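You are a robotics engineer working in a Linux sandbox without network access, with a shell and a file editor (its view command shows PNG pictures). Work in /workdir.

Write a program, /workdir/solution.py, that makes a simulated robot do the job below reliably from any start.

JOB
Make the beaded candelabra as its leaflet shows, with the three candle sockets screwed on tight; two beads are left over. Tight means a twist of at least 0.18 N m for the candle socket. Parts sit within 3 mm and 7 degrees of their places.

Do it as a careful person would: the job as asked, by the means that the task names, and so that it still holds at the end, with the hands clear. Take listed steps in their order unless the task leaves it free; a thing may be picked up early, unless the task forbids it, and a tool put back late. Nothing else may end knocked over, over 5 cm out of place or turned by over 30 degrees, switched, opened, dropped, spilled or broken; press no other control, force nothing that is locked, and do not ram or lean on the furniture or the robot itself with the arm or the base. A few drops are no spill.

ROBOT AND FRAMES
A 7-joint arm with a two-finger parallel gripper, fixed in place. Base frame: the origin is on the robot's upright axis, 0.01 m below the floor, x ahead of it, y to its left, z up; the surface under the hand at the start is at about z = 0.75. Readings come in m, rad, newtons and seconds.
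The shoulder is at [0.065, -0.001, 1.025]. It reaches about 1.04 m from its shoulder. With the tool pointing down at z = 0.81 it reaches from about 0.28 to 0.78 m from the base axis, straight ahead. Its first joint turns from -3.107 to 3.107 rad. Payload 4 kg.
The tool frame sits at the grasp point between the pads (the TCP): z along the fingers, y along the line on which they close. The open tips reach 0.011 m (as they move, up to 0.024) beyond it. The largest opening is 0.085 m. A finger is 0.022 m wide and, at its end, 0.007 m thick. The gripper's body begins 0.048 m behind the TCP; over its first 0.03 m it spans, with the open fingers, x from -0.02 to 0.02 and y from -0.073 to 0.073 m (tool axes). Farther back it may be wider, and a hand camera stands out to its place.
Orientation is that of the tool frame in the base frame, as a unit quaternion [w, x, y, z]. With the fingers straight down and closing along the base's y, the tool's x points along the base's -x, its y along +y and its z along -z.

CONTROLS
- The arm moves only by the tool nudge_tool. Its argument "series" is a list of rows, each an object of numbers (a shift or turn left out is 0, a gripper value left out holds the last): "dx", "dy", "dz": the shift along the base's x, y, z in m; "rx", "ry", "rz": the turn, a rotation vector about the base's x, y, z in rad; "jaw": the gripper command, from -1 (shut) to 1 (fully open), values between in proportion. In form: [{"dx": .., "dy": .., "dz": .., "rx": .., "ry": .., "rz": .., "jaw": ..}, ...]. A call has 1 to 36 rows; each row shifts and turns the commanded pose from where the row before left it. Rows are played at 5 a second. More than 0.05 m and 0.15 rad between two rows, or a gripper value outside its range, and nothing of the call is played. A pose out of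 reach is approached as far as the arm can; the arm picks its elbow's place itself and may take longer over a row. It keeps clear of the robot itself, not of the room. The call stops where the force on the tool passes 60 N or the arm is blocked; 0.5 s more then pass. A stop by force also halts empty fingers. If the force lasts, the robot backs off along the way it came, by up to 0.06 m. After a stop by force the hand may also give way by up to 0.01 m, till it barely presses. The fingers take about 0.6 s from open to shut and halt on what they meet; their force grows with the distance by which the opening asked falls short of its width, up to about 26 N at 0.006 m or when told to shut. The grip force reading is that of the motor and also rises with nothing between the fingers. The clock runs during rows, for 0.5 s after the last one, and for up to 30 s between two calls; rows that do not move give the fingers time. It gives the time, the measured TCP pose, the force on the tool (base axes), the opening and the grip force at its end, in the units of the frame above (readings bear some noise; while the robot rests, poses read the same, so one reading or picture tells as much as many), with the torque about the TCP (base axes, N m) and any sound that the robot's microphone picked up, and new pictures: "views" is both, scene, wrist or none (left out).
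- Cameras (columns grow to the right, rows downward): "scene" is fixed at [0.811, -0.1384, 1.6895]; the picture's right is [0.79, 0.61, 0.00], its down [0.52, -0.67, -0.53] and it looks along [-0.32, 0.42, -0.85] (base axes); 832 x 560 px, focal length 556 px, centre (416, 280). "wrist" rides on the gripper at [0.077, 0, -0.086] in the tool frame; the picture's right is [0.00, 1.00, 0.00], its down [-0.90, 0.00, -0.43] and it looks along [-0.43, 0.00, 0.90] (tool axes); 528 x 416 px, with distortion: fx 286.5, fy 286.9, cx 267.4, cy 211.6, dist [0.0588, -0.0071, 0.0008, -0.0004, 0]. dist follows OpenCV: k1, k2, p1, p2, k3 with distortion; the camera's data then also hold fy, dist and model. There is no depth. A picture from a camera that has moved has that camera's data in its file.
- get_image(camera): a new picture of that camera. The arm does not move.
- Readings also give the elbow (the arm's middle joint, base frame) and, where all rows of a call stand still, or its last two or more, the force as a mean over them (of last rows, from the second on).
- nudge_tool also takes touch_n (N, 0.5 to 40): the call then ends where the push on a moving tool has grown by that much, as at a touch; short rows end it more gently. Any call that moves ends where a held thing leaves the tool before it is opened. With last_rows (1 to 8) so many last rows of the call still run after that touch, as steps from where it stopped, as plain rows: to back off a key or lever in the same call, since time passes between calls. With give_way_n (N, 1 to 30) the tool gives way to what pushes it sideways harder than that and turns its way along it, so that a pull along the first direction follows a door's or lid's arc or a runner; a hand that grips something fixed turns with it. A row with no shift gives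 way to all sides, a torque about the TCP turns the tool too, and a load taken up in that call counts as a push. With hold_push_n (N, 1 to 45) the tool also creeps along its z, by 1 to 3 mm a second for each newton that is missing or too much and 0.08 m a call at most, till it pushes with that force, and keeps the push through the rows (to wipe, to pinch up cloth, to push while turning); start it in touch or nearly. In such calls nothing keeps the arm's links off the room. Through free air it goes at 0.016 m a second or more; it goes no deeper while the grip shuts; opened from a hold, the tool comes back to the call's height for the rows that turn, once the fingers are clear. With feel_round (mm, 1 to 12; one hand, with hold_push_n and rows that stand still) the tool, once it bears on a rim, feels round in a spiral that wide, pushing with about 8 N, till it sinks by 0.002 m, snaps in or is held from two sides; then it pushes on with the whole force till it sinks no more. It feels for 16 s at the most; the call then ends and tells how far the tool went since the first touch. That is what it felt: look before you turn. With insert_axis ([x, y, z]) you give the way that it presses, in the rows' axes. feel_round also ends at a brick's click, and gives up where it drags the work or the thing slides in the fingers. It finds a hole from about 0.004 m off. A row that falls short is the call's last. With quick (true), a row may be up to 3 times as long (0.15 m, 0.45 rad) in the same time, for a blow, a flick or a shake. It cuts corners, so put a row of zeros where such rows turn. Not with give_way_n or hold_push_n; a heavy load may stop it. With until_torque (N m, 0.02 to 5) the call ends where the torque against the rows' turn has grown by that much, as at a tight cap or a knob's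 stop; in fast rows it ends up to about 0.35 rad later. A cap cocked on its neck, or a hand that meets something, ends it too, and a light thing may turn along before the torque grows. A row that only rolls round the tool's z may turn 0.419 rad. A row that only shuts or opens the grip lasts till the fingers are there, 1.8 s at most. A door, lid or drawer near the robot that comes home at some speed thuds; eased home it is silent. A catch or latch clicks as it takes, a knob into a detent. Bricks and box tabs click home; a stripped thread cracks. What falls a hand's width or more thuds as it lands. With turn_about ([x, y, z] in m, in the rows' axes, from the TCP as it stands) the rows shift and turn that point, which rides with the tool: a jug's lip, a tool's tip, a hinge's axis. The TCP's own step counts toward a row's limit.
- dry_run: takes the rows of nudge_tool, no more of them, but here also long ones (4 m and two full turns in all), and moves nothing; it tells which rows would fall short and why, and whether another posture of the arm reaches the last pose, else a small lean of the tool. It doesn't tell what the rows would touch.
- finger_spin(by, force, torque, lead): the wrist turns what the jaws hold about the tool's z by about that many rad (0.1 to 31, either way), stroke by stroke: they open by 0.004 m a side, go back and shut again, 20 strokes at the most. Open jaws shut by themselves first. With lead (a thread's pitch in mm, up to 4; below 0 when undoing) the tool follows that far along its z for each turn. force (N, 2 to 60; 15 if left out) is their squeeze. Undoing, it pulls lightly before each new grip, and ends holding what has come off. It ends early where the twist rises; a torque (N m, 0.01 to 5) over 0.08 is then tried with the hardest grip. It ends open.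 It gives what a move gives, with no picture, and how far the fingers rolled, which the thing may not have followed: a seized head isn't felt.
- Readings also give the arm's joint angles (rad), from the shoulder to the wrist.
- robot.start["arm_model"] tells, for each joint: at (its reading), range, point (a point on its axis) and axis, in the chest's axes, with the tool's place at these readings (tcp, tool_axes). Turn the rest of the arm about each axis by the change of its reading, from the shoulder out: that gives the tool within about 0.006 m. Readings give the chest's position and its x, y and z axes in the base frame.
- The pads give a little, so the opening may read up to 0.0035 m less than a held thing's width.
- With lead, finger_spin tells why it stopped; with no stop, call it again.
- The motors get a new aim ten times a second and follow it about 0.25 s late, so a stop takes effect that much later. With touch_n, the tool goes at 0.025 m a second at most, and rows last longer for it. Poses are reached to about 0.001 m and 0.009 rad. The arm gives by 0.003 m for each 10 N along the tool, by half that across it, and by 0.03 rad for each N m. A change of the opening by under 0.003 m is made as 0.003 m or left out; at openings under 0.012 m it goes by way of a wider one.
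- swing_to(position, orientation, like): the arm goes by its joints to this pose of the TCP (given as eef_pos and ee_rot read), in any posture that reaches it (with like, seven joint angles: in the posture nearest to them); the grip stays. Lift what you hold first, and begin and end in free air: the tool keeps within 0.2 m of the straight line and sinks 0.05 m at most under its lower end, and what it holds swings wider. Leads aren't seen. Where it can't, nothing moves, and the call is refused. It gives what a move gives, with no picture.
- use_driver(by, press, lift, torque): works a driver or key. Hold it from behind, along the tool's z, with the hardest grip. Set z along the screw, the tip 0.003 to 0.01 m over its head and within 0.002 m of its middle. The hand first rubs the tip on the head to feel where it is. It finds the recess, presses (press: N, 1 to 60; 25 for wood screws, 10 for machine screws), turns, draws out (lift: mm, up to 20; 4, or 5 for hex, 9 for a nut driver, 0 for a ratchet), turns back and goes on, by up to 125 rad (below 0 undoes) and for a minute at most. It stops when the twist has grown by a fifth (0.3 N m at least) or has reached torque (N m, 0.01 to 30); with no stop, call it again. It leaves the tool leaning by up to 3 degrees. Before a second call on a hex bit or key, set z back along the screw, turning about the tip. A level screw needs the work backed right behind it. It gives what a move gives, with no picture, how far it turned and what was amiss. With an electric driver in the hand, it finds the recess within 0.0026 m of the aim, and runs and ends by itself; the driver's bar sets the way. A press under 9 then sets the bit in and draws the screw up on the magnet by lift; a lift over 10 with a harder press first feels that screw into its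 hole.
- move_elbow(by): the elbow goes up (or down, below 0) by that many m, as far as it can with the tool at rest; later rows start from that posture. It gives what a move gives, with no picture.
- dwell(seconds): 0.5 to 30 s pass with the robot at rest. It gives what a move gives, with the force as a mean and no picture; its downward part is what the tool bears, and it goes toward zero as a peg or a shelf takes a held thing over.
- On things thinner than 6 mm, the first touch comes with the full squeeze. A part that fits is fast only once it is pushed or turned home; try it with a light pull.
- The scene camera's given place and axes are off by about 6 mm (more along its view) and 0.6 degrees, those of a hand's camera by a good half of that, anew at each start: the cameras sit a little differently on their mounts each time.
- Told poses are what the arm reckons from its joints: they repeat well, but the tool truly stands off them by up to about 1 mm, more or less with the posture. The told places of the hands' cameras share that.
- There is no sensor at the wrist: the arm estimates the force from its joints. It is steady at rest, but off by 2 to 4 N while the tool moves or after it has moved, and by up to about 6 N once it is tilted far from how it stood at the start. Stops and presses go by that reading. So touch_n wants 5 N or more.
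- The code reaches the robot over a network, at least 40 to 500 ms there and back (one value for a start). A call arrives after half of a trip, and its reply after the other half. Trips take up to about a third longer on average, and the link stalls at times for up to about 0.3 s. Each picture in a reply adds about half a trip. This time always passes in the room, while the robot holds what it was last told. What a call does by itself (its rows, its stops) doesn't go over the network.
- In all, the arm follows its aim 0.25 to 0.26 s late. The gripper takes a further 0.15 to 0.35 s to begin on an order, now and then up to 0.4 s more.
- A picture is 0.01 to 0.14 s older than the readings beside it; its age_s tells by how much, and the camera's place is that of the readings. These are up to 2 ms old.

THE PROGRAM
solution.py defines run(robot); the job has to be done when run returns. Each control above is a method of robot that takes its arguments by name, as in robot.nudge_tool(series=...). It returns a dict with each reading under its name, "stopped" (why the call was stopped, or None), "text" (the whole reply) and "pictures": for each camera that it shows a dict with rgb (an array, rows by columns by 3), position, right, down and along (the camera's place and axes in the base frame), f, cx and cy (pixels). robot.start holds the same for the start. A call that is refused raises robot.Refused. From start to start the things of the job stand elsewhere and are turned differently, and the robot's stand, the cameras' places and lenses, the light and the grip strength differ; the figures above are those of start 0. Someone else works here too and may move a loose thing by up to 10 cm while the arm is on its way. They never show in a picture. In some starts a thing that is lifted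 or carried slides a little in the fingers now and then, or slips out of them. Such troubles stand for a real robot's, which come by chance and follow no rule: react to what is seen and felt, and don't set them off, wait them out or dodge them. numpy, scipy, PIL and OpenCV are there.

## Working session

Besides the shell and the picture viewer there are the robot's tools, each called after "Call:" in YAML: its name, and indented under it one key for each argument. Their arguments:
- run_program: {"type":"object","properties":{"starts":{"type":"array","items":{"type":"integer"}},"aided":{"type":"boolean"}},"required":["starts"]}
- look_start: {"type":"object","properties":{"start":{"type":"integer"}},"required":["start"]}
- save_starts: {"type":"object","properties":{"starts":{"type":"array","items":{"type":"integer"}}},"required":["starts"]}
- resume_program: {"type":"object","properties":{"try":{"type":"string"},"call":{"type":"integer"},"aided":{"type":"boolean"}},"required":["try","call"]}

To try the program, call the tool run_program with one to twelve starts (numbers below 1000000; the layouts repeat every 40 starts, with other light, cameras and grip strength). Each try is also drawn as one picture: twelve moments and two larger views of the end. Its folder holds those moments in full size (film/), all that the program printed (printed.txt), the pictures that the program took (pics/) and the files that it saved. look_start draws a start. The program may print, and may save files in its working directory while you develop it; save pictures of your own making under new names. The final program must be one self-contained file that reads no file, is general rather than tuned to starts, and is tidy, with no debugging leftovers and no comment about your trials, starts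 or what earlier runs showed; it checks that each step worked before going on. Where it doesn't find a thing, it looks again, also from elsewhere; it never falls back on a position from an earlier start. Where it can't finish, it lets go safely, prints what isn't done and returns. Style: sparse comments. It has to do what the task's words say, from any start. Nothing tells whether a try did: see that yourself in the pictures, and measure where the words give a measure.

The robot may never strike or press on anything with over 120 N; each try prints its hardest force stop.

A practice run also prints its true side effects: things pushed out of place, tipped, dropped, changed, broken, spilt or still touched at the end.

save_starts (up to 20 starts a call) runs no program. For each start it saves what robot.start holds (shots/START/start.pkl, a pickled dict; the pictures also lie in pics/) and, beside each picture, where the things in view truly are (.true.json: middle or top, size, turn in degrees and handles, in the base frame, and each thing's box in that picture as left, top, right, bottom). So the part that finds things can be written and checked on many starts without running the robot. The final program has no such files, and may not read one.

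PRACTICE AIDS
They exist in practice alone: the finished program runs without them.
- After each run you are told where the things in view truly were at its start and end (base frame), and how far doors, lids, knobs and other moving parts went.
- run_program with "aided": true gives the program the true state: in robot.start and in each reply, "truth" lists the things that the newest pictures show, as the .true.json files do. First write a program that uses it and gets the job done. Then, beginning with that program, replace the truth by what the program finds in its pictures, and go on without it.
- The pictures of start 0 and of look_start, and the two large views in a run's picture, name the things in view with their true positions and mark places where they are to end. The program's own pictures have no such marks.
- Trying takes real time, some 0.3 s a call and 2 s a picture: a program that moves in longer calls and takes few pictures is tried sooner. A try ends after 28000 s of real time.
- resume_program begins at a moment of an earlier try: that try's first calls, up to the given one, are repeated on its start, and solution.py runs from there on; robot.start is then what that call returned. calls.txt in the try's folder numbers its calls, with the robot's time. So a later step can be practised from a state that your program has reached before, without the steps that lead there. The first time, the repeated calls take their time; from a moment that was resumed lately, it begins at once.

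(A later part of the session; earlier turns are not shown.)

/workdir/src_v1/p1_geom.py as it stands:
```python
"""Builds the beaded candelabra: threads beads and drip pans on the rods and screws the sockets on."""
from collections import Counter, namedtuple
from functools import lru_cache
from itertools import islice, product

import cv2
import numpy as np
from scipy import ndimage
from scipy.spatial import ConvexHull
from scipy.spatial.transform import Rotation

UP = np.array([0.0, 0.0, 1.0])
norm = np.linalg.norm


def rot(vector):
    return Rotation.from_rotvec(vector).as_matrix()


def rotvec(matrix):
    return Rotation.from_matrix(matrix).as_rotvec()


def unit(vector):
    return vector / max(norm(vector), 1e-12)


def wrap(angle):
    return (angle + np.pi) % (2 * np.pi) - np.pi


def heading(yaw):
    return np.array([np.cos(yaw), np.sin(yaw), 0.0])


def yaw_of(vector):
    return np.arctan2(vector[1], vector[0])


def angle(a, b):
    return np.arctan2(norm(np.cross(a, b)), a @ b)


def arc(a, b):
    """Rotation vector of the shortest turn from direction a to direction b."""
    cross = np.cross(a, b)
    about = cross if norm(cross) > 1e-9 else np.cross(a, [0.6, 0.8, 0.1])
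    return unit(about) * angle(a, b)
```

```bash
cd /workdir && wc -l src/*.py && cat src/p7_job.py
```

```text
   52 src/p1_geom.py
  153 src/p2_model.py
  219 src/p3_vision.py
  185 src/p4_arm.py
  268 src/p5_find.py
  248 src/p6_plan.py
  424 src/p7_job.py
 1549 total
# ---------------------------------------------------------------- the job

TABLE_HEIGHT, THREAD_PITCH, TIGHT, SEATED, ATTEMPTS = 0.75, 1.25, 0.35, 0.003, 8
PALM = 0.043

# offsets in mm, in the tool's x and y, at which a bore is tried on its rod
SEARCH = [(0, 0), (1.1, 0), (-1.1, 0), (0, 1.1), (0, -1.1), (2.2, 0), (-2.2, 0)]

# tool poses over the mat: x, y, z, yaw and pitch; the first three face the leaflet
TOUR = [(-0.24, 0.0, 0.3, -0.35, 0.7), (0.0, 0.0, 0.3, 0.0, 0.7), (0.24, 0.0, 0.3, 0.25, 0.7),
        (0.34, 0.0, 0.26, -1.2, 0.65), (0.35, -0.07, 0.28, -1.3, 0.2), (0.24, -0.17, 0.25, -2.7, 0.0),
        (0.12, 0.06, 0.29, 0.2, 0.2), (-0.17, -0.07, 0.28, -1.3, 0.2), (-0.25, 0.06, 0.23, -0.4, 0.0),
        (-0.42, -0.01, 0.23, 1.2, 0.0), (-0.32, -0.1, 0.27, 2.5, 0.0), (0.17, -0.01, 0.26, 1.1, 0.0)]


class Impossible(Exception):
    pass


class Job:
    def __init__(self, robot):
        self.robot, self.arm, self.space = robot, Arm(robot), None
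        self.held, self.origin, self.grip = None, None, None
        self.done, self.attempt, self.spares, self.slips = 0, 0, {}, 0

    # ---- moving about

    def travel(self, target):
        self.arm.unwind(self.space.mat.pos[2] + 0.33)
        self.arm.move(*self.space.route(target, self.arm.width), target)

    def open_to(self, opening):
        if abs(self.arm.width - opening) > 0.002:
            self.arm.grip(opening)

    def view(self):
        view = self.arm.view()
        view.hide(self.space.candelabra()[1:])
        return view

    def look_from(self, tool):
        self.travel(tool)
        return self.view()

    def back_off(self):
        self.arm.move(shifted(self.arm.aim, -HOVER * self.arm.aim.axis), step=0.016)

    def rod_tip(self, rod):
        return self.space.base.world([ROD_PITCH * (rod - 1), 0, ROD_TOPS[rod]])

    def rod_yaw(self, rod):
        """A turn of the hand that keeps both its fingers and its camera off the other rods."""
        bearing, square = yaw_of(self.rod_tip(rod) - self.arm.shoulder), yaw_of(self.space.base.rot[:, 0])
        return min(square + np.pi / 4 + np.arange(4) * np.pi / 2, key=lambda yaw: abs(wrap(yaw - bearing)))

    # ---- getting to know the table

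    def locate_mat(self):
        arm = self.arm
        views = [View(self.robot.start["pictures"]["scene"], Mount()), arm.view()]
        arm.rise_to(TABLE_HEIGHT + 0.36)
        for bearing in (0.6, 0.0, -0.6, 1.2, None):
            mat = find_mat(views, TABLE_HEIGHT)
            if mat:
                self.space = Space(arm, mat)
                return
            if bearing is not None:
                arm.move(pose(0.48 * heading(bearing) + arm.aim.pos * UP, downward(bearing, 0.5)))
                views.append(arm.view())
        raise Impossible("the mat is not to be seen")

    def tour(self, round_number):
        mat, views = self.space.mat, []
        sway = np.sin(2.4 * round_number)
        for x, y, z, yaw, pitch in TOUR:
            place = mat.world([x * (1 + 0.4 * abs(sway)), y - 0.03 * abs(sway), z])
            tool = self.space.within_reach(pose(place, downward(yaw_of(mat.rot[:, 1]) + yaw + 0.3 * sway, pitch)))
            if tool:
                self.travel(tool)
                self.open_to(FULL_OPEN)
                views.append(self.arm.view())
        return views

    def learn_table(self, views):
        space, mat = self.space, self.space.mat
        balance(views, mat)
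        level = [0.02, 0.02, 0.02, FIXED, FIXED, 0.05]
        adjust([mat], views, [16, 8, 4], level)
        adjust([mat], views, [6, 4, 2], level, calibrate=True)
        space.furniture = [thing for thing in (find_leaflet(views[:3], mat), find_tray(views, mat)) if thing]

    def calibrate(self, views):
        space = self.space
        for view in views:
            view.hide([])
        beads = [part for part in space.loose if standing(part) and part.colour != "gold"]
        adjust(beads + [space.base, space.mat], views, [3, 2, 2], [0.003] * 3 + [FIXED, FIXED, 0.02], calibrate=True)
        space.mat.pos[2] = np.median([bead.pos[2] - bead.shape.height / 2 for bead in beads] + [space.base.pos[2]])
        note("calibrated", self.arm.mount.offset * 1000, space.mat.pos, space.base.pos)

    def survey(self):
        """Looks the table over, from other places each time, until all parts are found.

        Gives how far above its seat the next part is, if it is on its rod already."""
        space, views, gap = self.space, [], None
        first = space.base is None
        for round_number in range(3):
            views = self.tour(round_number) + views[:len(TOUR)]
            if first:
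                self.learn_table(views)
            base = find_base(views, space.mat, space.threaded)
            if base is None:
                continue
            space.base = base
            if not first and self.done < len(STEPS):
                gap = self.gap_in(self.sight_rods())
                space.threaded = SEATS[:self.done] + ([] if gap is None else [shifted(SEATS[self.done], gap * UP)])
            kit = Counter([seat.kind for seat in SEATS[len(space.threaded):]] + SPARE)
            for view in views:
                view.hide(space.candelabra()[1:])
            space.loose = find_parts(kit, views, space.mat, space.floor(), space.furniture + space.candelabra(),
                                     0.12 + 0.1 * round_number)
            if first:
                self.calibrate(views)
            if len(space.loose) == sum(kit.values()) and not (first and len(space.furniture) < 2):
                break
        if base is None:
            raise Impossible("the base is not to be seen")
        if not self.slips:
            self.spares |= {part.kind: part.copy() for part in space.loose if part.kind in SPARE and standing(part)}
        if first:
            self.sight_rods()
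        return gap

    def sight_rods(self):
        """Measures the base from over each rod, with the hand turned both ways so that its errors cancel."""
        space, views = self.space, []
        for side, rod in zip((1, 1, 1, -1, -1, -1), (2, 1, 0, 0, 1, 2)):
            place = self.rod_tip(rod) + (ROD_TOPS[1] - ROD_TOPS[rod] + 0.07) * UP
            tool = space.within_reach(pose(place, downward(self.rod_yaw(1) + side * np.pi / 2)))
            views += [self.look_from(tool)] if tool else []
        before = space.base.copy()
        adjust([space.base], views, [6, 3, 2], [0.003, 0.003, 0.001, FIXED, FIXED, 0.02])
        note("sighted", (space.base.pos - before.pos) * 1000, [round(support(space.base, [v]), 2) for v in views])
        if not views or support(space.base, views) < 0.4:
            raise Trouble("the base is no longer where it was")
        return views

    # ---- picking

    def inspect(self, part):
        """Takes a close look at both ends of a part that doesn't stand upright."""
        side = heading(yaw_of(part.axis))
        views = [self.look_from(self.space.outlook(part.pos, unit(end * side - UP))) for end in (1, -1)]
        self.confirm(part, views)
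        return views

    def confirm(self, part, views):
        """Brings the part's pose up to date, and makes sure that it and its neighbours are still there."""
        seen = recognise(part.shape, part.colour, part.pos, views, self.space.floor())
        note("confirm", part, (seen.pos - part.pos) * 1000, seen.axis, [round(support(seen, [v], 1.5), 2) for v in views])
        if min(support(seen, views, 1.5), support(seen, views[-1:], 1.5)) < 0.3:
            raise Trouble(f"the {part} is no longer where it was")
        if part.colour != "gold" and not standing(seen) and seen.axis @ part.axis < 0:
            seen = flipped(seen)
        part.pos, part.rot = seen.pos, rot(arc(part.axis, seen.axis)) @ part.rot
        for other in self.space.loose:
            if presence(other, views[-1]) < 0.3: note("presence", other, presence(other, views[-1]))
            if self.attempt < 2 and other is not part and presence(other, views[-1]) < 0.05:
                raise Trouble(f"the {other} is no longer where it was")

    def close_on(self, part, tool, width):
        arm = self.arm
        arm.move(shifted(tool, -0.04 * tool.axis), step=0.012)
        if arm.feel(arm.corrected(tool), 0.005, touch=8) and norm(arm.tool.pos - tool.pos) > 0.002:
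            raise Trouble(f"the fingers met something on the way to the {part}")
        opening = arm.width
        arm.grip(0)
        if abs(arm.width - width + 0.001) > 0.004:
            arm.grip(opening)
            raise Trouble(f"the fingers did not close on the {part}")

    def pick(self, part, grip, views):
        """Checks the part's place from above the grip and takes it; False if it needs a new plan."""
        arm, planned = self.arm, part.copy()
        hover = shifted(grip.tool, -HOVER * grip.tool.axis)
        if not views:
            views = [self.look_from(self.space.outlook(part.pos, (part.pos - hover.world(CAMERA)) * [-1, -1, 1]))]
        self.open_to(min(grip.opening, arm.width))
        self.travel(hover)
        self.open_to(grip.opening)
        self.confirm(part, views + [self.view()])
        shift = part.pos - planned.pos
        if norm(shift) > 0.004 or angle(part.axis, planned.axis) > 0.15:
            return False
        self.close_on(part, shifted(grip.tool, shift * [1, 1, 0.5]), grip.width)
        if grip.rest is None:
            before = part.copy()
            adjust([part], [self.view()], [6, 3, 2], [0.002, 0.002, FIXED, FIXED, FIXED, FIXED])
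            note("closed", (arm.tool.local(part.pos)) * 1000, arm.tool.local(before.pos) * 1000)
        self.held, self.origin, self.grip = arm.tool.relative(part), part, grip._replace(tool=arm.tool)
        self.held.pos[1] = 0
        self.space.loose.remove(part)
        return True

    def carry(self, target, *onward):
        self.arm.move(*self.space.haul(target, self.held), *onward, step=0.018)

    def set_down(self, rest):
        arm = self.arm
        tool = rest.carry(self.held.relative(pose(np.zeros(3), np.eye(3))))
        self.carry(shifted(tool, SKIM * UP))
        arm.feel(arm.corrected(shifted(tool, -0.001 * UP)), 0.002)
        arm.grip(self.grip.opening)
        self.held = None
        if tilt(rest) < 0.1 or rest.shape in (PAN, SAUCER):
            rest = resting(rest.shape, rest.colour, rest.pos, UP, self.space.floor())
        self.space.loose.append(rest)
        self.back_off()
        return rest

    def handle(self, part, direct=True):
        """Takes a part, and sets it down again unless the grip can thread it; gives it as it is then."""
        space = self.space
        views = [] if standing(part) else self.inspect(part)
        grip = space.plan(part, direct)
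        if grip is None:
            raise Trouble(f"the {part} cannot be reached")
        note("plan", part, space.mat.local(part.pos), grip.tool.axis, grip.opening, grip.room, grip.rest and (space.mat.local(grip.rest.pos), round(tilt(grip.rest), 2)))
        return self.set_down(grip.rest) if self.pick(part, grip, views) and grip.rest else part

    def fetch(self, kind):
        """Ends holding such a part from above, with its bore along the tool."""
        space = self.space
        parts = sorted((part for part in space.loose if part.kind == kind), key=lambda part: norm(part.pos[:2]))
        if not parts:
            raise Impossible(f"no {kind[0]} {kind[1].name} is to be seen")
        part = next((part for part in parts[:-1] if space.plan(part)), parts[-1])
        for _ in range(8):
            part = self.handle(part)
            if self.held:
                return
        raise Trouble(f"the {part} would not stand upright")

    def bring_forward(self):
        for part in list(self.space.loose):
            if self.attempt < 3 and part.kind not in SPARE and self.space.gets_shut_in(part):
                self.handle(part, direct=False)

    def free_hand(self):
        """Puts back whatever is held and lifts the hand clear."""
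        arm = self.arm
        if self.held:
            arm.grip(0)
            if arm.width > self.grip.width - 0.006:
                self.set_down(self.origin)
            else:
                self.held, self.slips = None, self.slips + 1
                arm.grip(0.02)
        arm.rise_to(min(arm.aim.pos[2] + HOVER, self.space.mat.pos[2] + CRUISE + 0.02))

    # ---- building

    def gap_in(self, views):
        base, seat = self.space.base, SEATS[self.done]
        for view in views:
            view.hide([base.carry(part) for part in SEATS[:self.done] if part.pos[0] != seat.pos[0]])
        return seat_gap(base.carry(seat), self.rod_tip(STEPS[self.done][0])[2], views)

    def check_seat(self):
        """Makes sure that the next part has come down to its place, from all sides if one look leaves doubt."""
        def seated(views):
            gap = self.gap_in(views)
            return gap is not None and -2 * SEATED < gap < SEATED

        if SEATS[self.done].shape is SOCKET or not seated([self.arm.view()]):
            self.open_to(FULL_OPEN)
            if not seated(self.sight_rods()):
                raise Trouble(f"the {SEATS[self.done]} is not in its place")

    def over_rod(self, rod, gap):
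        """The tool pose that holds the part upright with the mouth of its bore this far over the rod."""
        rotation = downward(self.rod_yaw(rod))
        rotation = rot(arc(rotation @ self.held.axis, UP)) @ rotation
        mouth = self.held.world([0, 0, -self.held.shape.height / 2])
        return pose(self.rod_tip(rod) + gap * UP - rotation @ mouth, rotation)

    def check_aim(self, rod):
        """Makes sure that neither the held part nor the base has shifted."""
        view, base = self.arm.view(), self.space.base.copy()
        if self.arm.width < self.grip.width - 0.006 or (self.attempt < 3 and not sits_true(self.held, view)):
            raise Trouble(f"the {self.held} has slid in the fingers")
        view.hide(self.space.candelabra()[1:] + [view.tool.carry(self.held)])
        adjust([base], [view], [6, 3, 2], [0.003, 0.003, FIXED, FIXED, FIXED, 0.02])
        shift = base.world(self.space.base.local(self.rod_tip(rod))) - self.rod_tip(rod)
        note("rod", shift * 1000, support(base, [view], 1.5))
        if norm(shift) > 0.004 or support(base, [view], 1.5) < 0.3:
            raise Trouble("the base is no longer where it was")

    def enter(self, rod):
        """Brings the bore onto the rod, trying round about where it meets the tip."""
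        arm, level = self.arm, self.over_rod(rod, 0)
        for dx, dy in SEARCH:
            arm.move(arm.corrected(shifted(level, level.rot @ [dx, dy, -3] / 1000)), step=0.007)
            err = level.local(arm.tool.pos) * 1000
            touched = arm.feel(shifted(arm.aim, -0.012 * UP), 0.0016)
            note("enter", (dx, dy), touched, err, (level.pos[2] - arm.tool.pos[2]) * 1000)
            if arm.tool.pos[2] < level.pos[2] - 0.0035:
                return
            arm.rise_to(level.pos[2] + 0.012, step=0.005)
        raise Trouble(f"the {self.held} would not go on its rod")

    def take_on_rod(self, rod, gap):
        """Grips the next part where it has stuck on its rod."""
        part = shifted(self.space.base.carry(SEATS[self.done]), gap * UP)
        tool = pose(part.pos + 0.015 * UP, downward(self.rod_yaw(rod)))
        if tool.pos[2] < self.rod_tip(rod)[2] - PALM:
            raise Trouble(f"the {part} is stuck out of the fingers' reach")
        self.travel(pose(self.rod_tip(rod) + 0.07 * UP, tool.rot))
        self.open_to(2 * part.shape.radius + 0.012)
        self.close_on(part, tool, 2 * part.shape.radius)
        if part.shape is SOCKET and gap > SEATED:
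            self.arm.spin(by=-12, lead=-THREAD_PITCH, torque=2 * TIGHT)
            self.arm.grip(0)
            self.arm.feel(shifted(self.arm.aim, -0.012 * UP), 0.0016)

    def slide_on(self, rod, shape, way):
        """Leads a part down its rod as far as the palm allows, and lets it go."""
        arm = self.arm
        lowest = max(arm.tool.pos[2] - way + 0.001, self.rod_tip(rod)[2] - PALM)
        for touch in (8, 12):
            if arm.tool.pos[2] > lowest + 0.003:
                arm.feel(shifted(arm.aim, (lowest - arm.tool.pos[2]) * UP), 0.005, touch)
        arm.grip(2 * shape.radius + 0.011)
        self.held = None

    def screw_on(self):
        self.held = None
        for _ in range(4):
            stopped = self.arm.spin(by=20, lead=THREAD_PITCH, torque=TIGHT) or ""
            reached = re.search(r"([\d.]+) N m", stopped)
            if "rose to the torque" in stopped or (reached and float(reached[1]) > 0.75 * TIGHT):
                return
        raise Trouble("the socket does not come tight")

    def mount_next(self):
        (rod, colour, shape), space = STEPS[self.done], self.space
        gap = None
        if self.attempt or not self.done:
            gap = self.survey()
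            self.bring_forward()
        if gap is None:
            self.fetch((colour, shape))
            self.carry(self.over_rod(rod, 0.03), self.over_rod(rod, 0.015))
            self.check_aim(rod)
            self.enter(rod)
            gap = (self.arm.tool.world(self.held.pos) - space.base.world(SEATS[self.done].pos))[2]
        elif shape is SOCKET or gap > SEATED:
            self.take_on_rod(rod, gap)
        else:
            return
        space.threaded = SEATS[:self.done + 1]
        if shape is SOCKET:
            self.screw_on()
        else:
            self.slide_on(rod, shape, gap)
        self.arm.rise_to(self.rod_tip(rod)[2] + 0.08)
        self.check_seat()

    def restore_spares(self):
        """Stands a left-over bead back in its place if a falling part has upset it."""
        space = self.space
        if self.attempt:
            self.survey()
        for part in list(space.loose):
            home = self.spares.get(part.kind)
            if home and (tilt(part) > 0.4 or norm(part.pos - home.pos) > 0.04):
                self.fetch(part.kind)
                rest = self.set_down(next(space.rests(self.origin, self.grip, 0, [home.pos]), self.origin))
                self.inspect(rest)
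                if not standing(rest):
                    raise Trouble(f"the {rest} fell over")

    def persist(self, step):
        for self.attempt in range(ATTEMPTS):
            try:
                if self.attempt:
                    self.free_hand()
                return step()
            except Trouble as trouble:
                print(f"Trying again: {trouble}")
        raise Impossible("a step failed again and again")

    def build(self):
        self.locate_mat()
        while self.done < len(STEPS):
            note("=====", STEPS[self.done][0], SEATS[self.done])
            self.persist(self.mount_next)
            self.done += 1
        self.persist(self.restore_spares)

    def stand_clear(self):
        arm = self.arm
        with suppress(Trouble):
            self.free_hand()
        with suppress(Trouble):
            if self.held:
                arm.feel(shifted(arm.aim, (self.space.mat.pos[2] - arm.aim.pos[2]) * UP), 0.005)
                arm.grip(self.grip.opening)
            arm.rise_to(self.space.mat.pos[2] + CRUISE + 0.04)


def run(robot):
    job = Job(robot)
    try:
        job.build()
        print("The candelabra is built and its three sockets are tight.")
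    except (Impossible, Trouble) as reason:
        left = [f"{colour} {shape.name} on rod {rod + 1}" for rod, colour, shape in STEPS[job.done:]]
        print(f"Stopped: {reason}. Not done: {', '.join(left) or 'putting a left-over bead back'}.")
    if job.space:
        job.stand_clear()
```

```bash
cd /workdir && cat src/p4_arm.py && cat exp8.py && cat t29.py && cat mk.py && cat exp4.py && cat addmodel.py
```

```text
# ---------------------------------------------------------------- the arm

FULL_OPEN = 0.085
SHORT = "the arm fell short"


class Trouble(Exception):
    pass


def downward(yaw, pitch=0.0):
    """Tool pointing down with its camera towards yaw; pitch swings the fingers to the camera's side."""
    return rot([0, 0, yaw]) @ np.diag([1.0, -1.0, -1.0]) @ rot([0, pitch, 0])


def stride(start, end, step):
    return max(norm(end.pos - start.pos) / step, norm(rotvec(end.rot @ start.rot.T)) / 0.149)


def between(start, end, count):
    turn = rotvec(end.rot @ start.rot.T)
    return [pose(start.pos + i / count * (end.pos - start.pos), rot(i / count * turn) @ start.rot)
            for i in range(1, count + 1)]


def paced(poses, step):
    """Evenly spaced poses along the way through these, one for each row of a move."""
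    fine = poses[:1]
    for tool in poses[1:]:
        fine += between(fine[-1], tool, int(20 * stride(fine[-1], tool, step)) + 1)
    covered = np.cumsum([0] + [stride(a, b, step) for a, b in zip(fine, fine[1:])])
    marks = np.linspace(0, covered[-1], int(covered[-1] / 0.95) + 2)[1:-1]
    return [fine[i] for i in np.searchsorted(covered, marks)] + poses[-1:]


class Arm:
    def __init__(self, robot):
        self.robot, self.mount, self.area = robot, Mount(), None
        model = robot.start["arm_model"]
        joints = np.array(model["point"])
        self.shoulder = np.r_[joints[0, :2], joints[1, 2]] + robot.start["chest position"]
        self.upper, self.fore = norm(joints[3] - joints[1]), norm(joints[5] - joints[3])
        self.hand = norm(model["tcp"] - joints[5])
        self.take(robot.start)
        self.aim, self.adrift = self.tool, False

    def take(self, reply):
        self.reply, self.width = reply, reply["grip_width"]
        self.tool = pose(reply["eef_pos"], Rotation.from_quat(np.roll(reply["ee_rot"], -1)).as_matrix())
        return reply["stopped"]

    def call(self, control, **options):
        try:
            return self.take(getattr(self.robot, control)(**options))
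        except self.robot.Refused as refusal:
            raise Trouble(str(refusal)) from None

    def joints(self, tool):
        """Elbow-up joint angles for a pose."""
        wrist = tool.pos - self.hand * tool.axis - self.shoulder
        a, b = self.upper, self.fore
        span = np.clip(norm(wrist), a - b + 1e-6, a + b - 1e-6)
        out = heading(yaw_of(wrist))
        shoulder = angle(wrist, UP) - np.arccos((a * a + span * span - b * b) / (2 * a * span))
        elbow = np.arccos((span * span - a * a - b * b) / (2 * a * b))
        forearm = np.sin(shoulder + elbow) * out + np.cos(shoulder + elbow) * UP
        level, hinge = np.cross(UP, out), unit(np.cross(forearm, tool.axis))
        bend = angle(forearm, tool.axis)
        if level @ hinge < 0:
            hinge, bend = -hinge, -bend
        twist = -np.arctan2(np.cross(level, hinge) @ forearm, level @ hinge)
        roll = np.arctan2(hinge @ tool.rot[:, 0], -hinge @ tool.rot[:, 1])
        return np.array([yaw_of(wrist), shoulder, 0.0, elbow, twist, bend, roll])

    def tool_at(self, joints):
        side, shoulder, _, elbow, twist, bend, roll = joints
        upper = rot(side * UP) @ rot([0, shoulder, 0])
        fore = upper @ rot([0, elbow, 0])
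        hand = fore @ rot(-twist * UP) @ rot([0, bend, 0]) @ rot((np.pi - roll) * UP)
        return pose(self.shoulder + (self.upper * upper + self.fore * fore + self.hand * hand) @ UP, hand)

    def strain(self, tool, easy=True):
        """How far a pose lies beyond the arm's range, about in rad; easy keeps the wrist bent downward."""
        _, shoulder, _, elbow, twist, bend, roll = self.joints(tool)
        out = self.upper * np.sin(shoulder) + self.fore * np.sin(shoulder + elbow)
        outside = self.area.plan_distance(tool.world([0 * UP, -self.hand * UP])).max() if self.area else 0
        return max(0, 3 * (0.19 - out), 10 * outside, 0.37 - elbow, elbow - 2.35, abs(bend) - 1.92, abs(roll) - 2.7,
                   easy * (abs(twist) - 1.35), easy * (0.3 - bend))

    def reaches(self, tool):
        return self.strain(tool) == 0

    def sweep(self, start, end, count):
        """Poses from start to end with all joints turning evenly, so that they stay in range."""
        first, last = self.joints(start), self.joints(end)
        roll = self.reply["joint angles"][6]
        first[6] = roll + wrap(first[6] - roll)
        return [start] + [self.tool_at(joints) for joints in np.linspace(first, last, count)[1:-1]] + [end]

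    def follow(self, path, **options):
        """Plays one row for each pose; gives the reason if the robot stopped on the way."""
        start = self.aim
        rows = [dict(zip(("dx", "dy", "dz", "rx", "ry", "rz"),
                         np.r_[b.pos - a.pos, rotvec(b.rot @ a.rot.T)].round(7).tolist()))
                for a, b in zip([start] + path, path)]
        stopped = self.call("nudge_tool", series=rows, **options)
        self.aim = path[-1]
        short = not stopped and ("out of reach" in self.reply["text"] or stride(self.tool, self.aim, 0.02) > 0.5)
        if stopped and "on the row's line" in stopped:
            way = unit(self.aim.pos - start.pos)
            self.aim = shifted(self.aim, way * ((self.tool.pos - self.aim.pos) @ way))
        elif stopped or short or self.adrift:
            self.aim = self.tool
        self.adrift = short
        return SHORT if short else stopped

    def move(self, *targets, step=0.045):
        """Goes through the targets in stretches, between which the elbow is kept from drifting aside."""
        path, setbacks = list(targets), 0
        while self.aim is not targets[-1]:
            path = paced([self.aim, *(path or targets[-1:])], step)
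            turned = np.abs([self.joints(tool) for tool in path[:34]] - self.joints(self.aim))[:, :6].max(1)
            stretch = path[:np.searchsorted(np.maximum.accumulate(turned), 0.6) + 2]
            stopped = self.follow(stretch)
            if stopped and "robot's body" in self.reply["text"]:
                stopped = self.swing(self.aim) or SHORT
            setbacks += stopped is SHORT
            if stopped and (stopped is not SHORT or setbacks > 3):
                raise Trouble(stopped)
            path = path[np.argmin([stride(self.aim, tool, step) for tool in stretch]) + 1:]
            self.raise_elbow()

    def feel(self, target, step, touch=6):
        """Moves straight on until the target or a touch; tells whether it touched."""
        count = min(int(stride(self.aim, target, step)) + 1, 36)
        stopped = self.follow(between(self.aim, target, count), touch_n=touch)
        if stopped and "force" not in stopped:
            raise Trouble(stopped)
        return bool(stopped)

    def rise_to(self, height, step=0.02):
        if height > self.aim.pos[2]:
            self.move(shifted(self.aim, (height - self.aim.pos[2]) * UP), step=step)

    def corrected(self, target):
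        """The aim that makes up for most of the arm's present sag."""
        turn = rot(0.6 * rotvec(self.aim.rot @ self.tool.rot.T))
        return pose(target.pos + 0.8 * (self.aim.pos - self.tool.pos), turn @ target.rot)

    def raise_elbow(self):
        top = self.shoulder[2] + self.upper * np.cos(self.joints(self.tool)[1])
        if self.reply["elbow"][2] < top - 0.009:
            stopped = self.call("move_elbow", by=0.2)
            if stopped:
                self.aim = self.tool
                raise Trouble(stopped)

    def swing(self, tool):
        """Goes by the joints to a pose, in the usual posture."""
        stopped = self.call("swing_to", position=tool.pos.tolist(), like=self.joints(tool).tolist(),
                            orientation=np.roll(Rotation.from_matrix(tool.rot).as_quat(), 1).tolist())
        self.aim, self.adrift = self.tool if stopped else tool, False
        return stopped

    def unwind(self, height):
        """Goes back to the usual posture, at this height, where the arm has left it."""
        if np.abs(self.joints(self.aim) - self.reply["joint angles"])[:6].max() > 1.2:
            with suppress(Trouble):
                self.rise_to(height)
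                self.swing(pose(self.aim.pos, downward(yaw_of(self.aim.pos - self.shoulder))))

    def grip(self, opening):
        self.call("nudge_tool", series=[{"jaw": float(np.clip(2 * opening / FULL_OPEN - 1, -1, 1))}])

    def spin(self, **options):
        stopped = self.call("finger_spin", **options)
        self.aim = self.tool
        return stopped

    def view(self):
        self.call("nudge_tool", series=[{"dx": 0.0}], views="wrist")
        return View(self.reply["pictures"]["wrist"], self.mount, self.tool, self.width)


def run(r):
    robot=Spy(r); robot.cut=140
    if 'arm_model' not in r.start: r.start['arm_model']=MODEL
    arm=Arm(robot)
    def yaw():
        arm.call('nudge_tool',series=[{'dx':0}],views='wrist'); T=arm.reply['truth']
        if isinstance(T,dict): T=T.get('things') or [t for v in T.values() for t in (v['things'] if isinstance(v,dict) else v)]
        s=min((t for t in T if 'socket' in t['name']),key=lambda t:norm(t['centre']-arm.tool.pos)); return s['yaw'],s['centre']
    def spin(tq,by=20):
        for _ in range(3):
            s=arm.spin(by=by,lead=1.25,torque=tq)
            if s: break
        print('Q spin',tq,s,arm.reply['fingers rolled'],arm.reply['strokes'],yaw())
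    def probe(n,step,grip=True,stop=.3):
        if grip: arm.grip(0)
        y0=yaw_of(arm.tool.rot[:,0]); a0=arm.aim; out=[]
        for i in range(n):
            arm.follow([pose(arm.aim.pos,rot(-step*UP)@arm.aim.rot)])
            y=yaw()[0] if grip else 0; out.append((round(np.degrees(wrap(yaw_of(arm.tool.rot[:,0])-y0)),1),arm.reply['ft_torque'][2],y))
        print('Q probe',grip,out); arm.grip(.041); print('Q open',arm.reply['ft_torque'],yaw()); arm.move(a0)
    try:
        spin(.15); P=np.array([.516,-.142,0]); B=yaw_of(P)
        def go(z,y): arm.move(pose(P+z*UP,downward(B+y)))
        def stroke(z,y,turn,n):
            go(z,y); a=arm.aim; arm.grip(0); w=arm.width
            arm.follow(between(a,pose(a.pos,rot(turn*UP)@a.rot),n)); w2=arm.width; F=arm.reply['force']
            arm.grip(.04); Y=yaw(); print('Q stroke',z,turn,n,w,w2,F,Y); P[:2]=Y[1][:2]
        for z in (.890,.894,.898,.902,.906):
            stroke(z,.9,-.9,7); stroke(z,0,-.9,7); stroke(z,-.9,-.9,20)
            stroke(.896,-.6,1.2,9); stroke(.896,.9,-.7,7)
        for y in (0,.4):
            go(.908,y); arm.grip(0); out=[]
            while arm.tool.pos[2]>.893 and len(out)<16:
                arm.follow([shifted(arm.aim,-.002*UP)]); out.append((round((arm.tool.pos[2]-arm.aim.pos[2])*1000,1),arm.tool.pos[2],arm.reply['force'][2]))
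            print('Q push',out); arm.follow([shifted(arm.aim,(arm.tool.pos[2]-arm.aim.pos[2])*UP)]); arm.grip(.04); print('Q free',arm.reply['force'])
        go(.908,0); out=[]
        for _ in range(6): arm.follow([shifted(arm.aim,-.002*UP)]); out.append((round((arm.tool.pos[2]-arm.aim.pos[2])*1000,1),arm.reply['force'][2]))
        print('Q open',out)
    except Exception:
        import traceback; print(traceback.format_exc())
    robot.save()
import sys,pickle,glob,numpy as np,re
def find(l,name,p,r=.03):
    T=[t for t in l.get('truth') or [] if name in t['name'] and 'centre' in t and np.hypot(*(np.array(t['centre'])-p)[:2])<r]
    return T[0] if T else None
for d in sorted(glob.glob(sys.argv[1])):
    L=[x for x in pickle.load(open(d+'/slim.pkl','rb')) if isinstance(x[2],dict)]; o=''
    for n,(name,k,l) in enumerate(L):
        if name=='finger_spin' and L[n-1][0]!='finger_spin' and l['fingers rolled']>14 and k['by']>0:
            p=np.array(l['eef_pos']); i=max(j for j in range(n) if L[j][1].get('views')); a=find(L[i][2],'socket',p)
            e=n; roll=0
            while L[e][0]=='finger_spin': roll+=L[e][2]['fingers rolled']; e+=1
            J=[j for j in range(e,min(len(L),e+int(sys.argv[2]) if len(sys.argv)>2 else e+16)) if L[j][1].get('views') and find(L[j][2],'socket',p)]
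            if not o: o=f"g{L[n-1][2]['gripper_force']:.0f}"
            if a and J:
                b=find(L[J[-1]][2],'socket',p); s0,s1=find(L[i][2],'bead',p),find(L[J[-1]][2],'bead',p)
                db=s0['yaw']-s1['yaw'] if s0 and s1 and s0['name']==s1['name'] else 0
                o+=f" | r{roll:.1f} {(a['yaw']-b['yaw']+180)%360-180:.0f}"+(f"({db:.0f})" if abs(db)>1 else '')
            else: o+=f" | r{roll:.1f} ?"
    print(d[5:8],d[14:],o)
import sys,pickle,glob
keys=[tuple(pickle.load(open(f'shots/{s}/start.pkl','rb'))['eef_pos']) for s in sys.argv[3:]]
src=''.join(open(f).read() for f in sorted(glob.glob('src/p*.py'))+['dbg0.py','dbg1.py',sys.argv[2]])+f'\nSPECIAL={keys}\n'
for f in ('solution.py',f'sol{sys.argv[1]}.py'): open(f,'w').write(src)
import solution
main=run
def upset(job,part,slope):
    sp=job.space; views=[] if standing(part) else job.inspect(part)
    fr=rot(arc(UP,part.axis)); lines=[fr@heading(yaw_of(part.axis)+np.pi/2+y) for y in np.arange(12)*np.pi/6]
    for g in sp.grips(part,[(p*p,a,p,2*part.shape.radius) for a in lines if abs(a[2])<.1 for p in (-.96,-.8,-.64,.64,.8,.96)]):
        rest=next(sp.rests(part,g,slope,sp.free_spots(part)),None)
        if rest and job.pick(part,g._replace(rest=rest),views): print('STRESS upset',part); return job.set_down(rest)
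    print('STRESS could not upset',part)
def stress(robot):
    job=Job(robot); job.locate_mat(); job.survey(); sp=job.space; job.slips=1
    near=lambda k:min((p for p in sp.loose if p.kind==k),key=lambda p:abs(norm(p.pos[:2])-.55))
    for k,s in ((SPARE[1],1.57),(SPARE[0],1.57),(('gold',PAN),2.1),(('gold',SOCKET),3.14),(('teal',SAUCER),1.57)): upset(job,near(k),s)
    job.survey()
    def take(k):
        def f():
            if job.attempt: job.survey()
            p=max((p for p in sp.loose if p.kind==k),key=tilt); print('STRESS take',p,p.axis)
            for _ in range(8):
                p=job.handle(p)
                if job.held: job.set_down(job.origin); print('STRESS ok',p); return
        job.persist(f)
    for k in (('gold',PAN),('gold',SOCKET),('teal',SAUCER)): take(k)
    job.persist(job.restore_spares); print('STRESS restored'); job.survey(); job.stand_clear()
def run(r):
    robot=Spy(r)
    try: (stress if tuple(r.start['eef_pos']) in SPECIAL else main)(robot)
    except Exception as e:
        import traceback; print(traceback.format_exc())
    finally: robot.save()
import pickle,numpy as np,sys
m=pickle.load(open(sys.argv[1]+'/slim.pkl','rb'))[0][2]['arm_model']
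open('/workdir/solution.py','a').write('\nMODEL='+repr({k:np.array(v).tolist() for k,v in m.items()})+'\n')
```

```bash
cd /workdir && cat src/p1_geom.py src/p2_model.py && ls runs | tail -8 && cat dbg0.py dbg1.py
```

```text
"""Builds the beaded candelabra: threads beads and drip pans on the rods and screws the sockets on."""
import re
from collections import Counter, namedtuple
from contextlib import suppress
from copy import copy
from functools import lru_cache
from itertools import islice, product

import cv2
import numpy as np
from scipy import ndimage
from scipy.spatial import ConvexHull
from scipy.spatial.transform import Rotation

UP = np.array([0.0, 0.0, 1.0])
norm = np.linalg.norm


def rot(vector):
    return Rotation.from_rotvec(vector).as_matrix()


def rotvec(matrix):
    return Rotation.from_matrix(matrix).as_rotvec()


def unit(vector):
    return vector / max(norm(vector), 1e-12)


def wrap(angle):
    return (angle + np.pi) % (2 * np.pi) - np.pi


def heading(yaw):
    return np.array([np.cos(yaw), np.sin(yaw), 0.0])


def yaw_of(vector):
    return np.arctan2(vector[1], vector[0])


def angle(a, b):
    return np.arctan2(norm(np.cross(a, b)), a @ b)


def arc(a, b):
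    """Rotation vector of the shortest turn from direction a to direction b."""
    cross = np.cross(a, b)
    about = cross if norm(cross) > 1e-9 else np.cross(a, [0.6, 0.8, 0.1])
    return unit(about) * angle(a, b)


# ---------------------------------------------------------------- the kit

def lathe(profile, centre=(0, 0), count=48):
    """Points of a round body from its (radius, height) profile in mm."""
    angles = np.linspace(0, 2 * np.pi, count, endpoint=False)
    return np.array([[centre[0] + r * np.cos(a), centre[1] + r * np.sin(a), z]
                     for r, z in profile for a in angles]) / 1000


def box(x, y, z):
    return np.array([[a, b, c] for a in x for b in y for c in z])


def beyond(a, b):
    """Signed distance to a corner, from the signed distances to its two faces."""
    return np.hypot(np.maximum(a, 0), np.maximum(b, 0)) + np.minimum(np.maximum(a, b), 0)


class Shape:
    """Convex pieces, circles (radius, height, facing) round the holes, and the corner radius in plan."""

    def __init__(self, name, pieces, holes=(), corner=1.0):
        self.name, self.pieces, self.holes, self.corner = name, pieces, holes, corner
        self.points = np.vstack(pieces)
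        self.radius = norm(self.points[:, :2], axis=1).max()
        self.height = np.ptp(self.points[:, 2])
        self.bounds = [((piece.max(0) + piece.min(0)) / 2, np.ptp(piece, axis=0) / 2) for piece in pieces]

    def plan_distance(self, x, y, piece=0):
        middle, half = self.bounds[piece]
        corner = min(self.corner, *half[:2])
        return beyond(abs(x - middle[0]) - half[0] + corner, abs(y - middle[1]) - half[1] + corner) - corner

    def distance(self, x, y, z):
        return np.min([beyond(self.plan_distance(x, y, i), abs(z - middle[2]) - half[2])
                       for i, (middle, half) in enumerate(self.bounds)], 0)


def bead_shape(name, radius, height, end_radius):
    last = np.arccos(end_radius / radius)
    profile = [(radius * np.cos(a), height / 2 * np.sin(a) / np.sin(last)) for a in np.linspace(-last, last, 21)]
    return Shape(name, [lathe(profile)], [(4.5, height / 2, 1), (4.5, -height / 2, -1)])


BALL = bead_shape("ball", 17.9, 31, 9)
BARREL = bead_shape("barrel", 13.95, 38, 10)
SAUCER = bead_shape("saucer", 21.9, 17, 11.8)
PAN = Shape("drip pan", [lathe([(10, -6), (25.8, -3.9), (27.25, 6)])], [(4.45, -1.2, 1), (4.45, -6, -1)])
SOCKET = Shape("socket", [lathe([(12.4, -18.5), (13.4, -17.5), (13.4, 16.5)]), lathe([(14.3, 16.5), (14.3, 18.5)])],
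               [(4, -18.5, -1), (10.85, 18.5, 1)])
ROD_PITCH, ROD_TOPS, PLATE = 0.085, (0.125, 0.174, 0.125), 0.02
BASE = Shape("base", [np.vstack([lathe([(41.7, 0), (41.7, PLATE * 1000)], (x, 0)) for x in (-85, 85)])]
             + [lathe([(3.85, PLATE * 1000), (3.85, top * 1000 - 1.5), (2.7, top * 1000)], (85 * (i - 1), 0))
                for i, top in enumerate(ROD_TOPS)])
FOOT = Shape("foot", BASE.pieces[:1])
MAT_HALF, MAT_THICKNESS = np.array([0.366, 0.161]), 0.01
MAT = Shape("mat", [box((-1, 1), (-1, 1), (0,)) * np.r_[MAT_HALF, 0]], corner=0)
BOARD = Shape("board", [box((-0.371, 0.371), (-0.166, 0.166), (-0.1, 0))], corner=0)
TABLE = Shape("table", [box((-2, 2), (-2, 2), (-1, -MAT_THICKNESS))], corner=0)
TRAY = Shape("tray", [box((-0.12, 0.12), (-0.15, 0.15), (-MAT_THICKNESS, 0.075))], corner=0.024)
LEAFLET = Shape("leaflet", [box((-0.228, 0.228), (-0.002, 0.1), (0, 0.315))], corner=0)
LEAFLET_LEAN = 0.51

# round the mat, clear of the walls beyond the tray and the leaflet
WORK_AREA = Shape("work area", [box((-2, 0.57), (-2, 0.36), (0,))], corner=0)

# the leaflet's steps in their order: rod, colour, shape
STEPS = [(1, "purple", BARREL), (0, "teal", SAUCER), (2, "teal", SAUCER),
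         (1, "cream", SAUCER), (0, "pink", BALL), (2, "pink", BALL),
         (1, "teal", BALL), (0, "cream", BARREL), (2, "cream", BARREL),
         (1, "pink", SAUCER), (1, "cream", BALL),
         (0, "gold", PAN), (0, "gold", SOCKET), (2, "gold", PAN), (2, "gold", SOCKET),
         (1, "gold", PAN), (1, "gold", SOCKET)]
FIRST_SEAT, RISE = 0.022, {SAUCER: 0.017, BALL: 0.0316, BARREL: 0.038, PAN: 0.0048, SOCKET: 0.037}
SPARE = [("orange", BALL), ("pink", BARREL)]


class Body:
    def __init__(self, shape, colour, pos, rotation=np.eye(3)):
        self.shape, self.colour = shape, colour
        self.pos, self.rot = np.array(pos, float), np.array(rotation, float)

    def __str__(self):
        return f"{self.colour} {self.shape.name}"

    @property
    def kind(self):
        return self.colour, self.shape

    @property
    def axis(self):
        return self.rot[:, 2]

    def copy(self):
        return Body(self.shape, self.colour, self.pos, self.rot)

    def world(self, points):
        return np.asarray(points) @ self.rot.T + self.pos

    def local(self, points):
        return (points - self.pos) @ self.rot

    def distance(self, points):
        return self.shape.distance(*np.moveaxis(self.local(points), -1, 0))

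    def plan_distance(self, points):
        return self.shape.plan_distance(*np.moveaxis(self.local(points), -1, 0)[:2])

    def carry(self, body):
        """A body given in this frame, in the base frame."""
        return Body(body.shape, body.colour, self.world(body.pos), self.rot @ body.rot)

    def relative(self, body):
        """A body given in the base frame, in this frame."""
        return Body(body.shape, body.colour, self.local(body.pos), self.rot.T @ body.rot)


def pose(pos, rotation):
    return Body(None, None, pos, rotation)


def shifted(body, shift):
    return Body(body.shape, body.colour, body.pos + shift, body.rot)


def seats():
    """Each step's part in its place, in the base's frame."""
    heights = [FIRST_SEAT] * 3
    for rod, colour, shape in STEPS:
        yield Body(shape, colour, [ROD_PITCH * (rod - 1), 0, heights[rod] + shape.height / 2])
        heights[rod] += RISE[shape]


SEATS = list(seats())


def finger_reach(width):
    """How far the finger tips stand beyond the TCP at this opening."""
    return np.sqrt(0.0572 ** 2 - (width / 2 - 0.0049) ** 2) - 0.0325


def finger_pieces(width):
    tip, half = finger_reach(width), width / 2
    pad = np.vstack([box((-0.011, 0.011), (half, half + 0.0075), (tip,)),
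                     box((-0.011, 0.011), (half, half + 0.015), (tip - 0.038,))])
    joint = box((-0.014, 0.014), (half + 0.002, half + 0.02), (tip - 0.036, tip - 0.05))
    outer = np.vstack([joint, box((-0.014, 0.014), (half + 0.02, half + 0.032), (tip - 0.05,)),
                       box((-0.014, 0.014), (0.04, 0.05 + 0.55 * half), (-0.075,))])
    inner = np.vstack([box((-0.02, 0.02), (half + 0.002, half + 0.014), (tip - 0.039,)),
                       box((-0.02, 0.02), (0.006, 0.02), (-0.075,))])
    return [piece * [1, side, 1] for side in (-1, 1) for piece in (pad, outer, inner)]

018_start27
018_start28
018_start33
019_start19
020_start28
021_start28
022_start28
023_start28

import time, pickle
np.set_printoptions(suppress=True, precision=3, linewidth=200, legacy="1.25")
class Spy:
    def __init__(s, robot):
        s.r = robot; s.start = robot.start; s.Refused = robot.Refused; s.log = [('start', {}, robot.start)]; s.n = 0; s.t0 = time.time()
    def __getattr__(s, name):
        def f(**k):
            t = time.time(); s.n += 1
            try: l = getattr(s.r, name)(**k)
            except s.Refused as e:
                s.log.append((name, k, str(e))); print(f'  #{s.n} {name} REFUSED {e}'); raise
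            s.log.append((name, k, l))
            skip = ('stopped', 'text', 't', 'eef_pos', 'ee_rot', 'force', 'ft_torque', 'grip_width', 'gripper_force', 'joint angles', 'elbow', 'chest position', 'chest axes', 'truth', 'pictures', "joints allow a turn about the tool's z of", 'mean force', 'taken')
            ex = {a: b for a, b in l.items() if a not in skip and not a.startswith('stopped')}
            o = {a: b for a, b in k.items() if a not in ('series', 'position', 'orientation', 'like')}
            print(f"  #{s.n} {name[:5]} {len(k.get('series', ()))} {o or ''} t={l.get('t')} p={l.get('eef_pos')} F={l.get('force')} w={l.get('grip_width')} {(l['stopped'] or '')[:s.cut]} {ex or ''} real={time.time() - t:.1f}")
            return l
        return f
    cut = 70
    def save(s):
        pickle.dump(s.log, open('log.pkl', 'wb')); print('real time', round(time.time() - s.t0)); print(' ' * 3000)
def note(*a):
    print(*[round(float(x),3) if isinstance(x,(float,np.floating)) else x for x in a])
```

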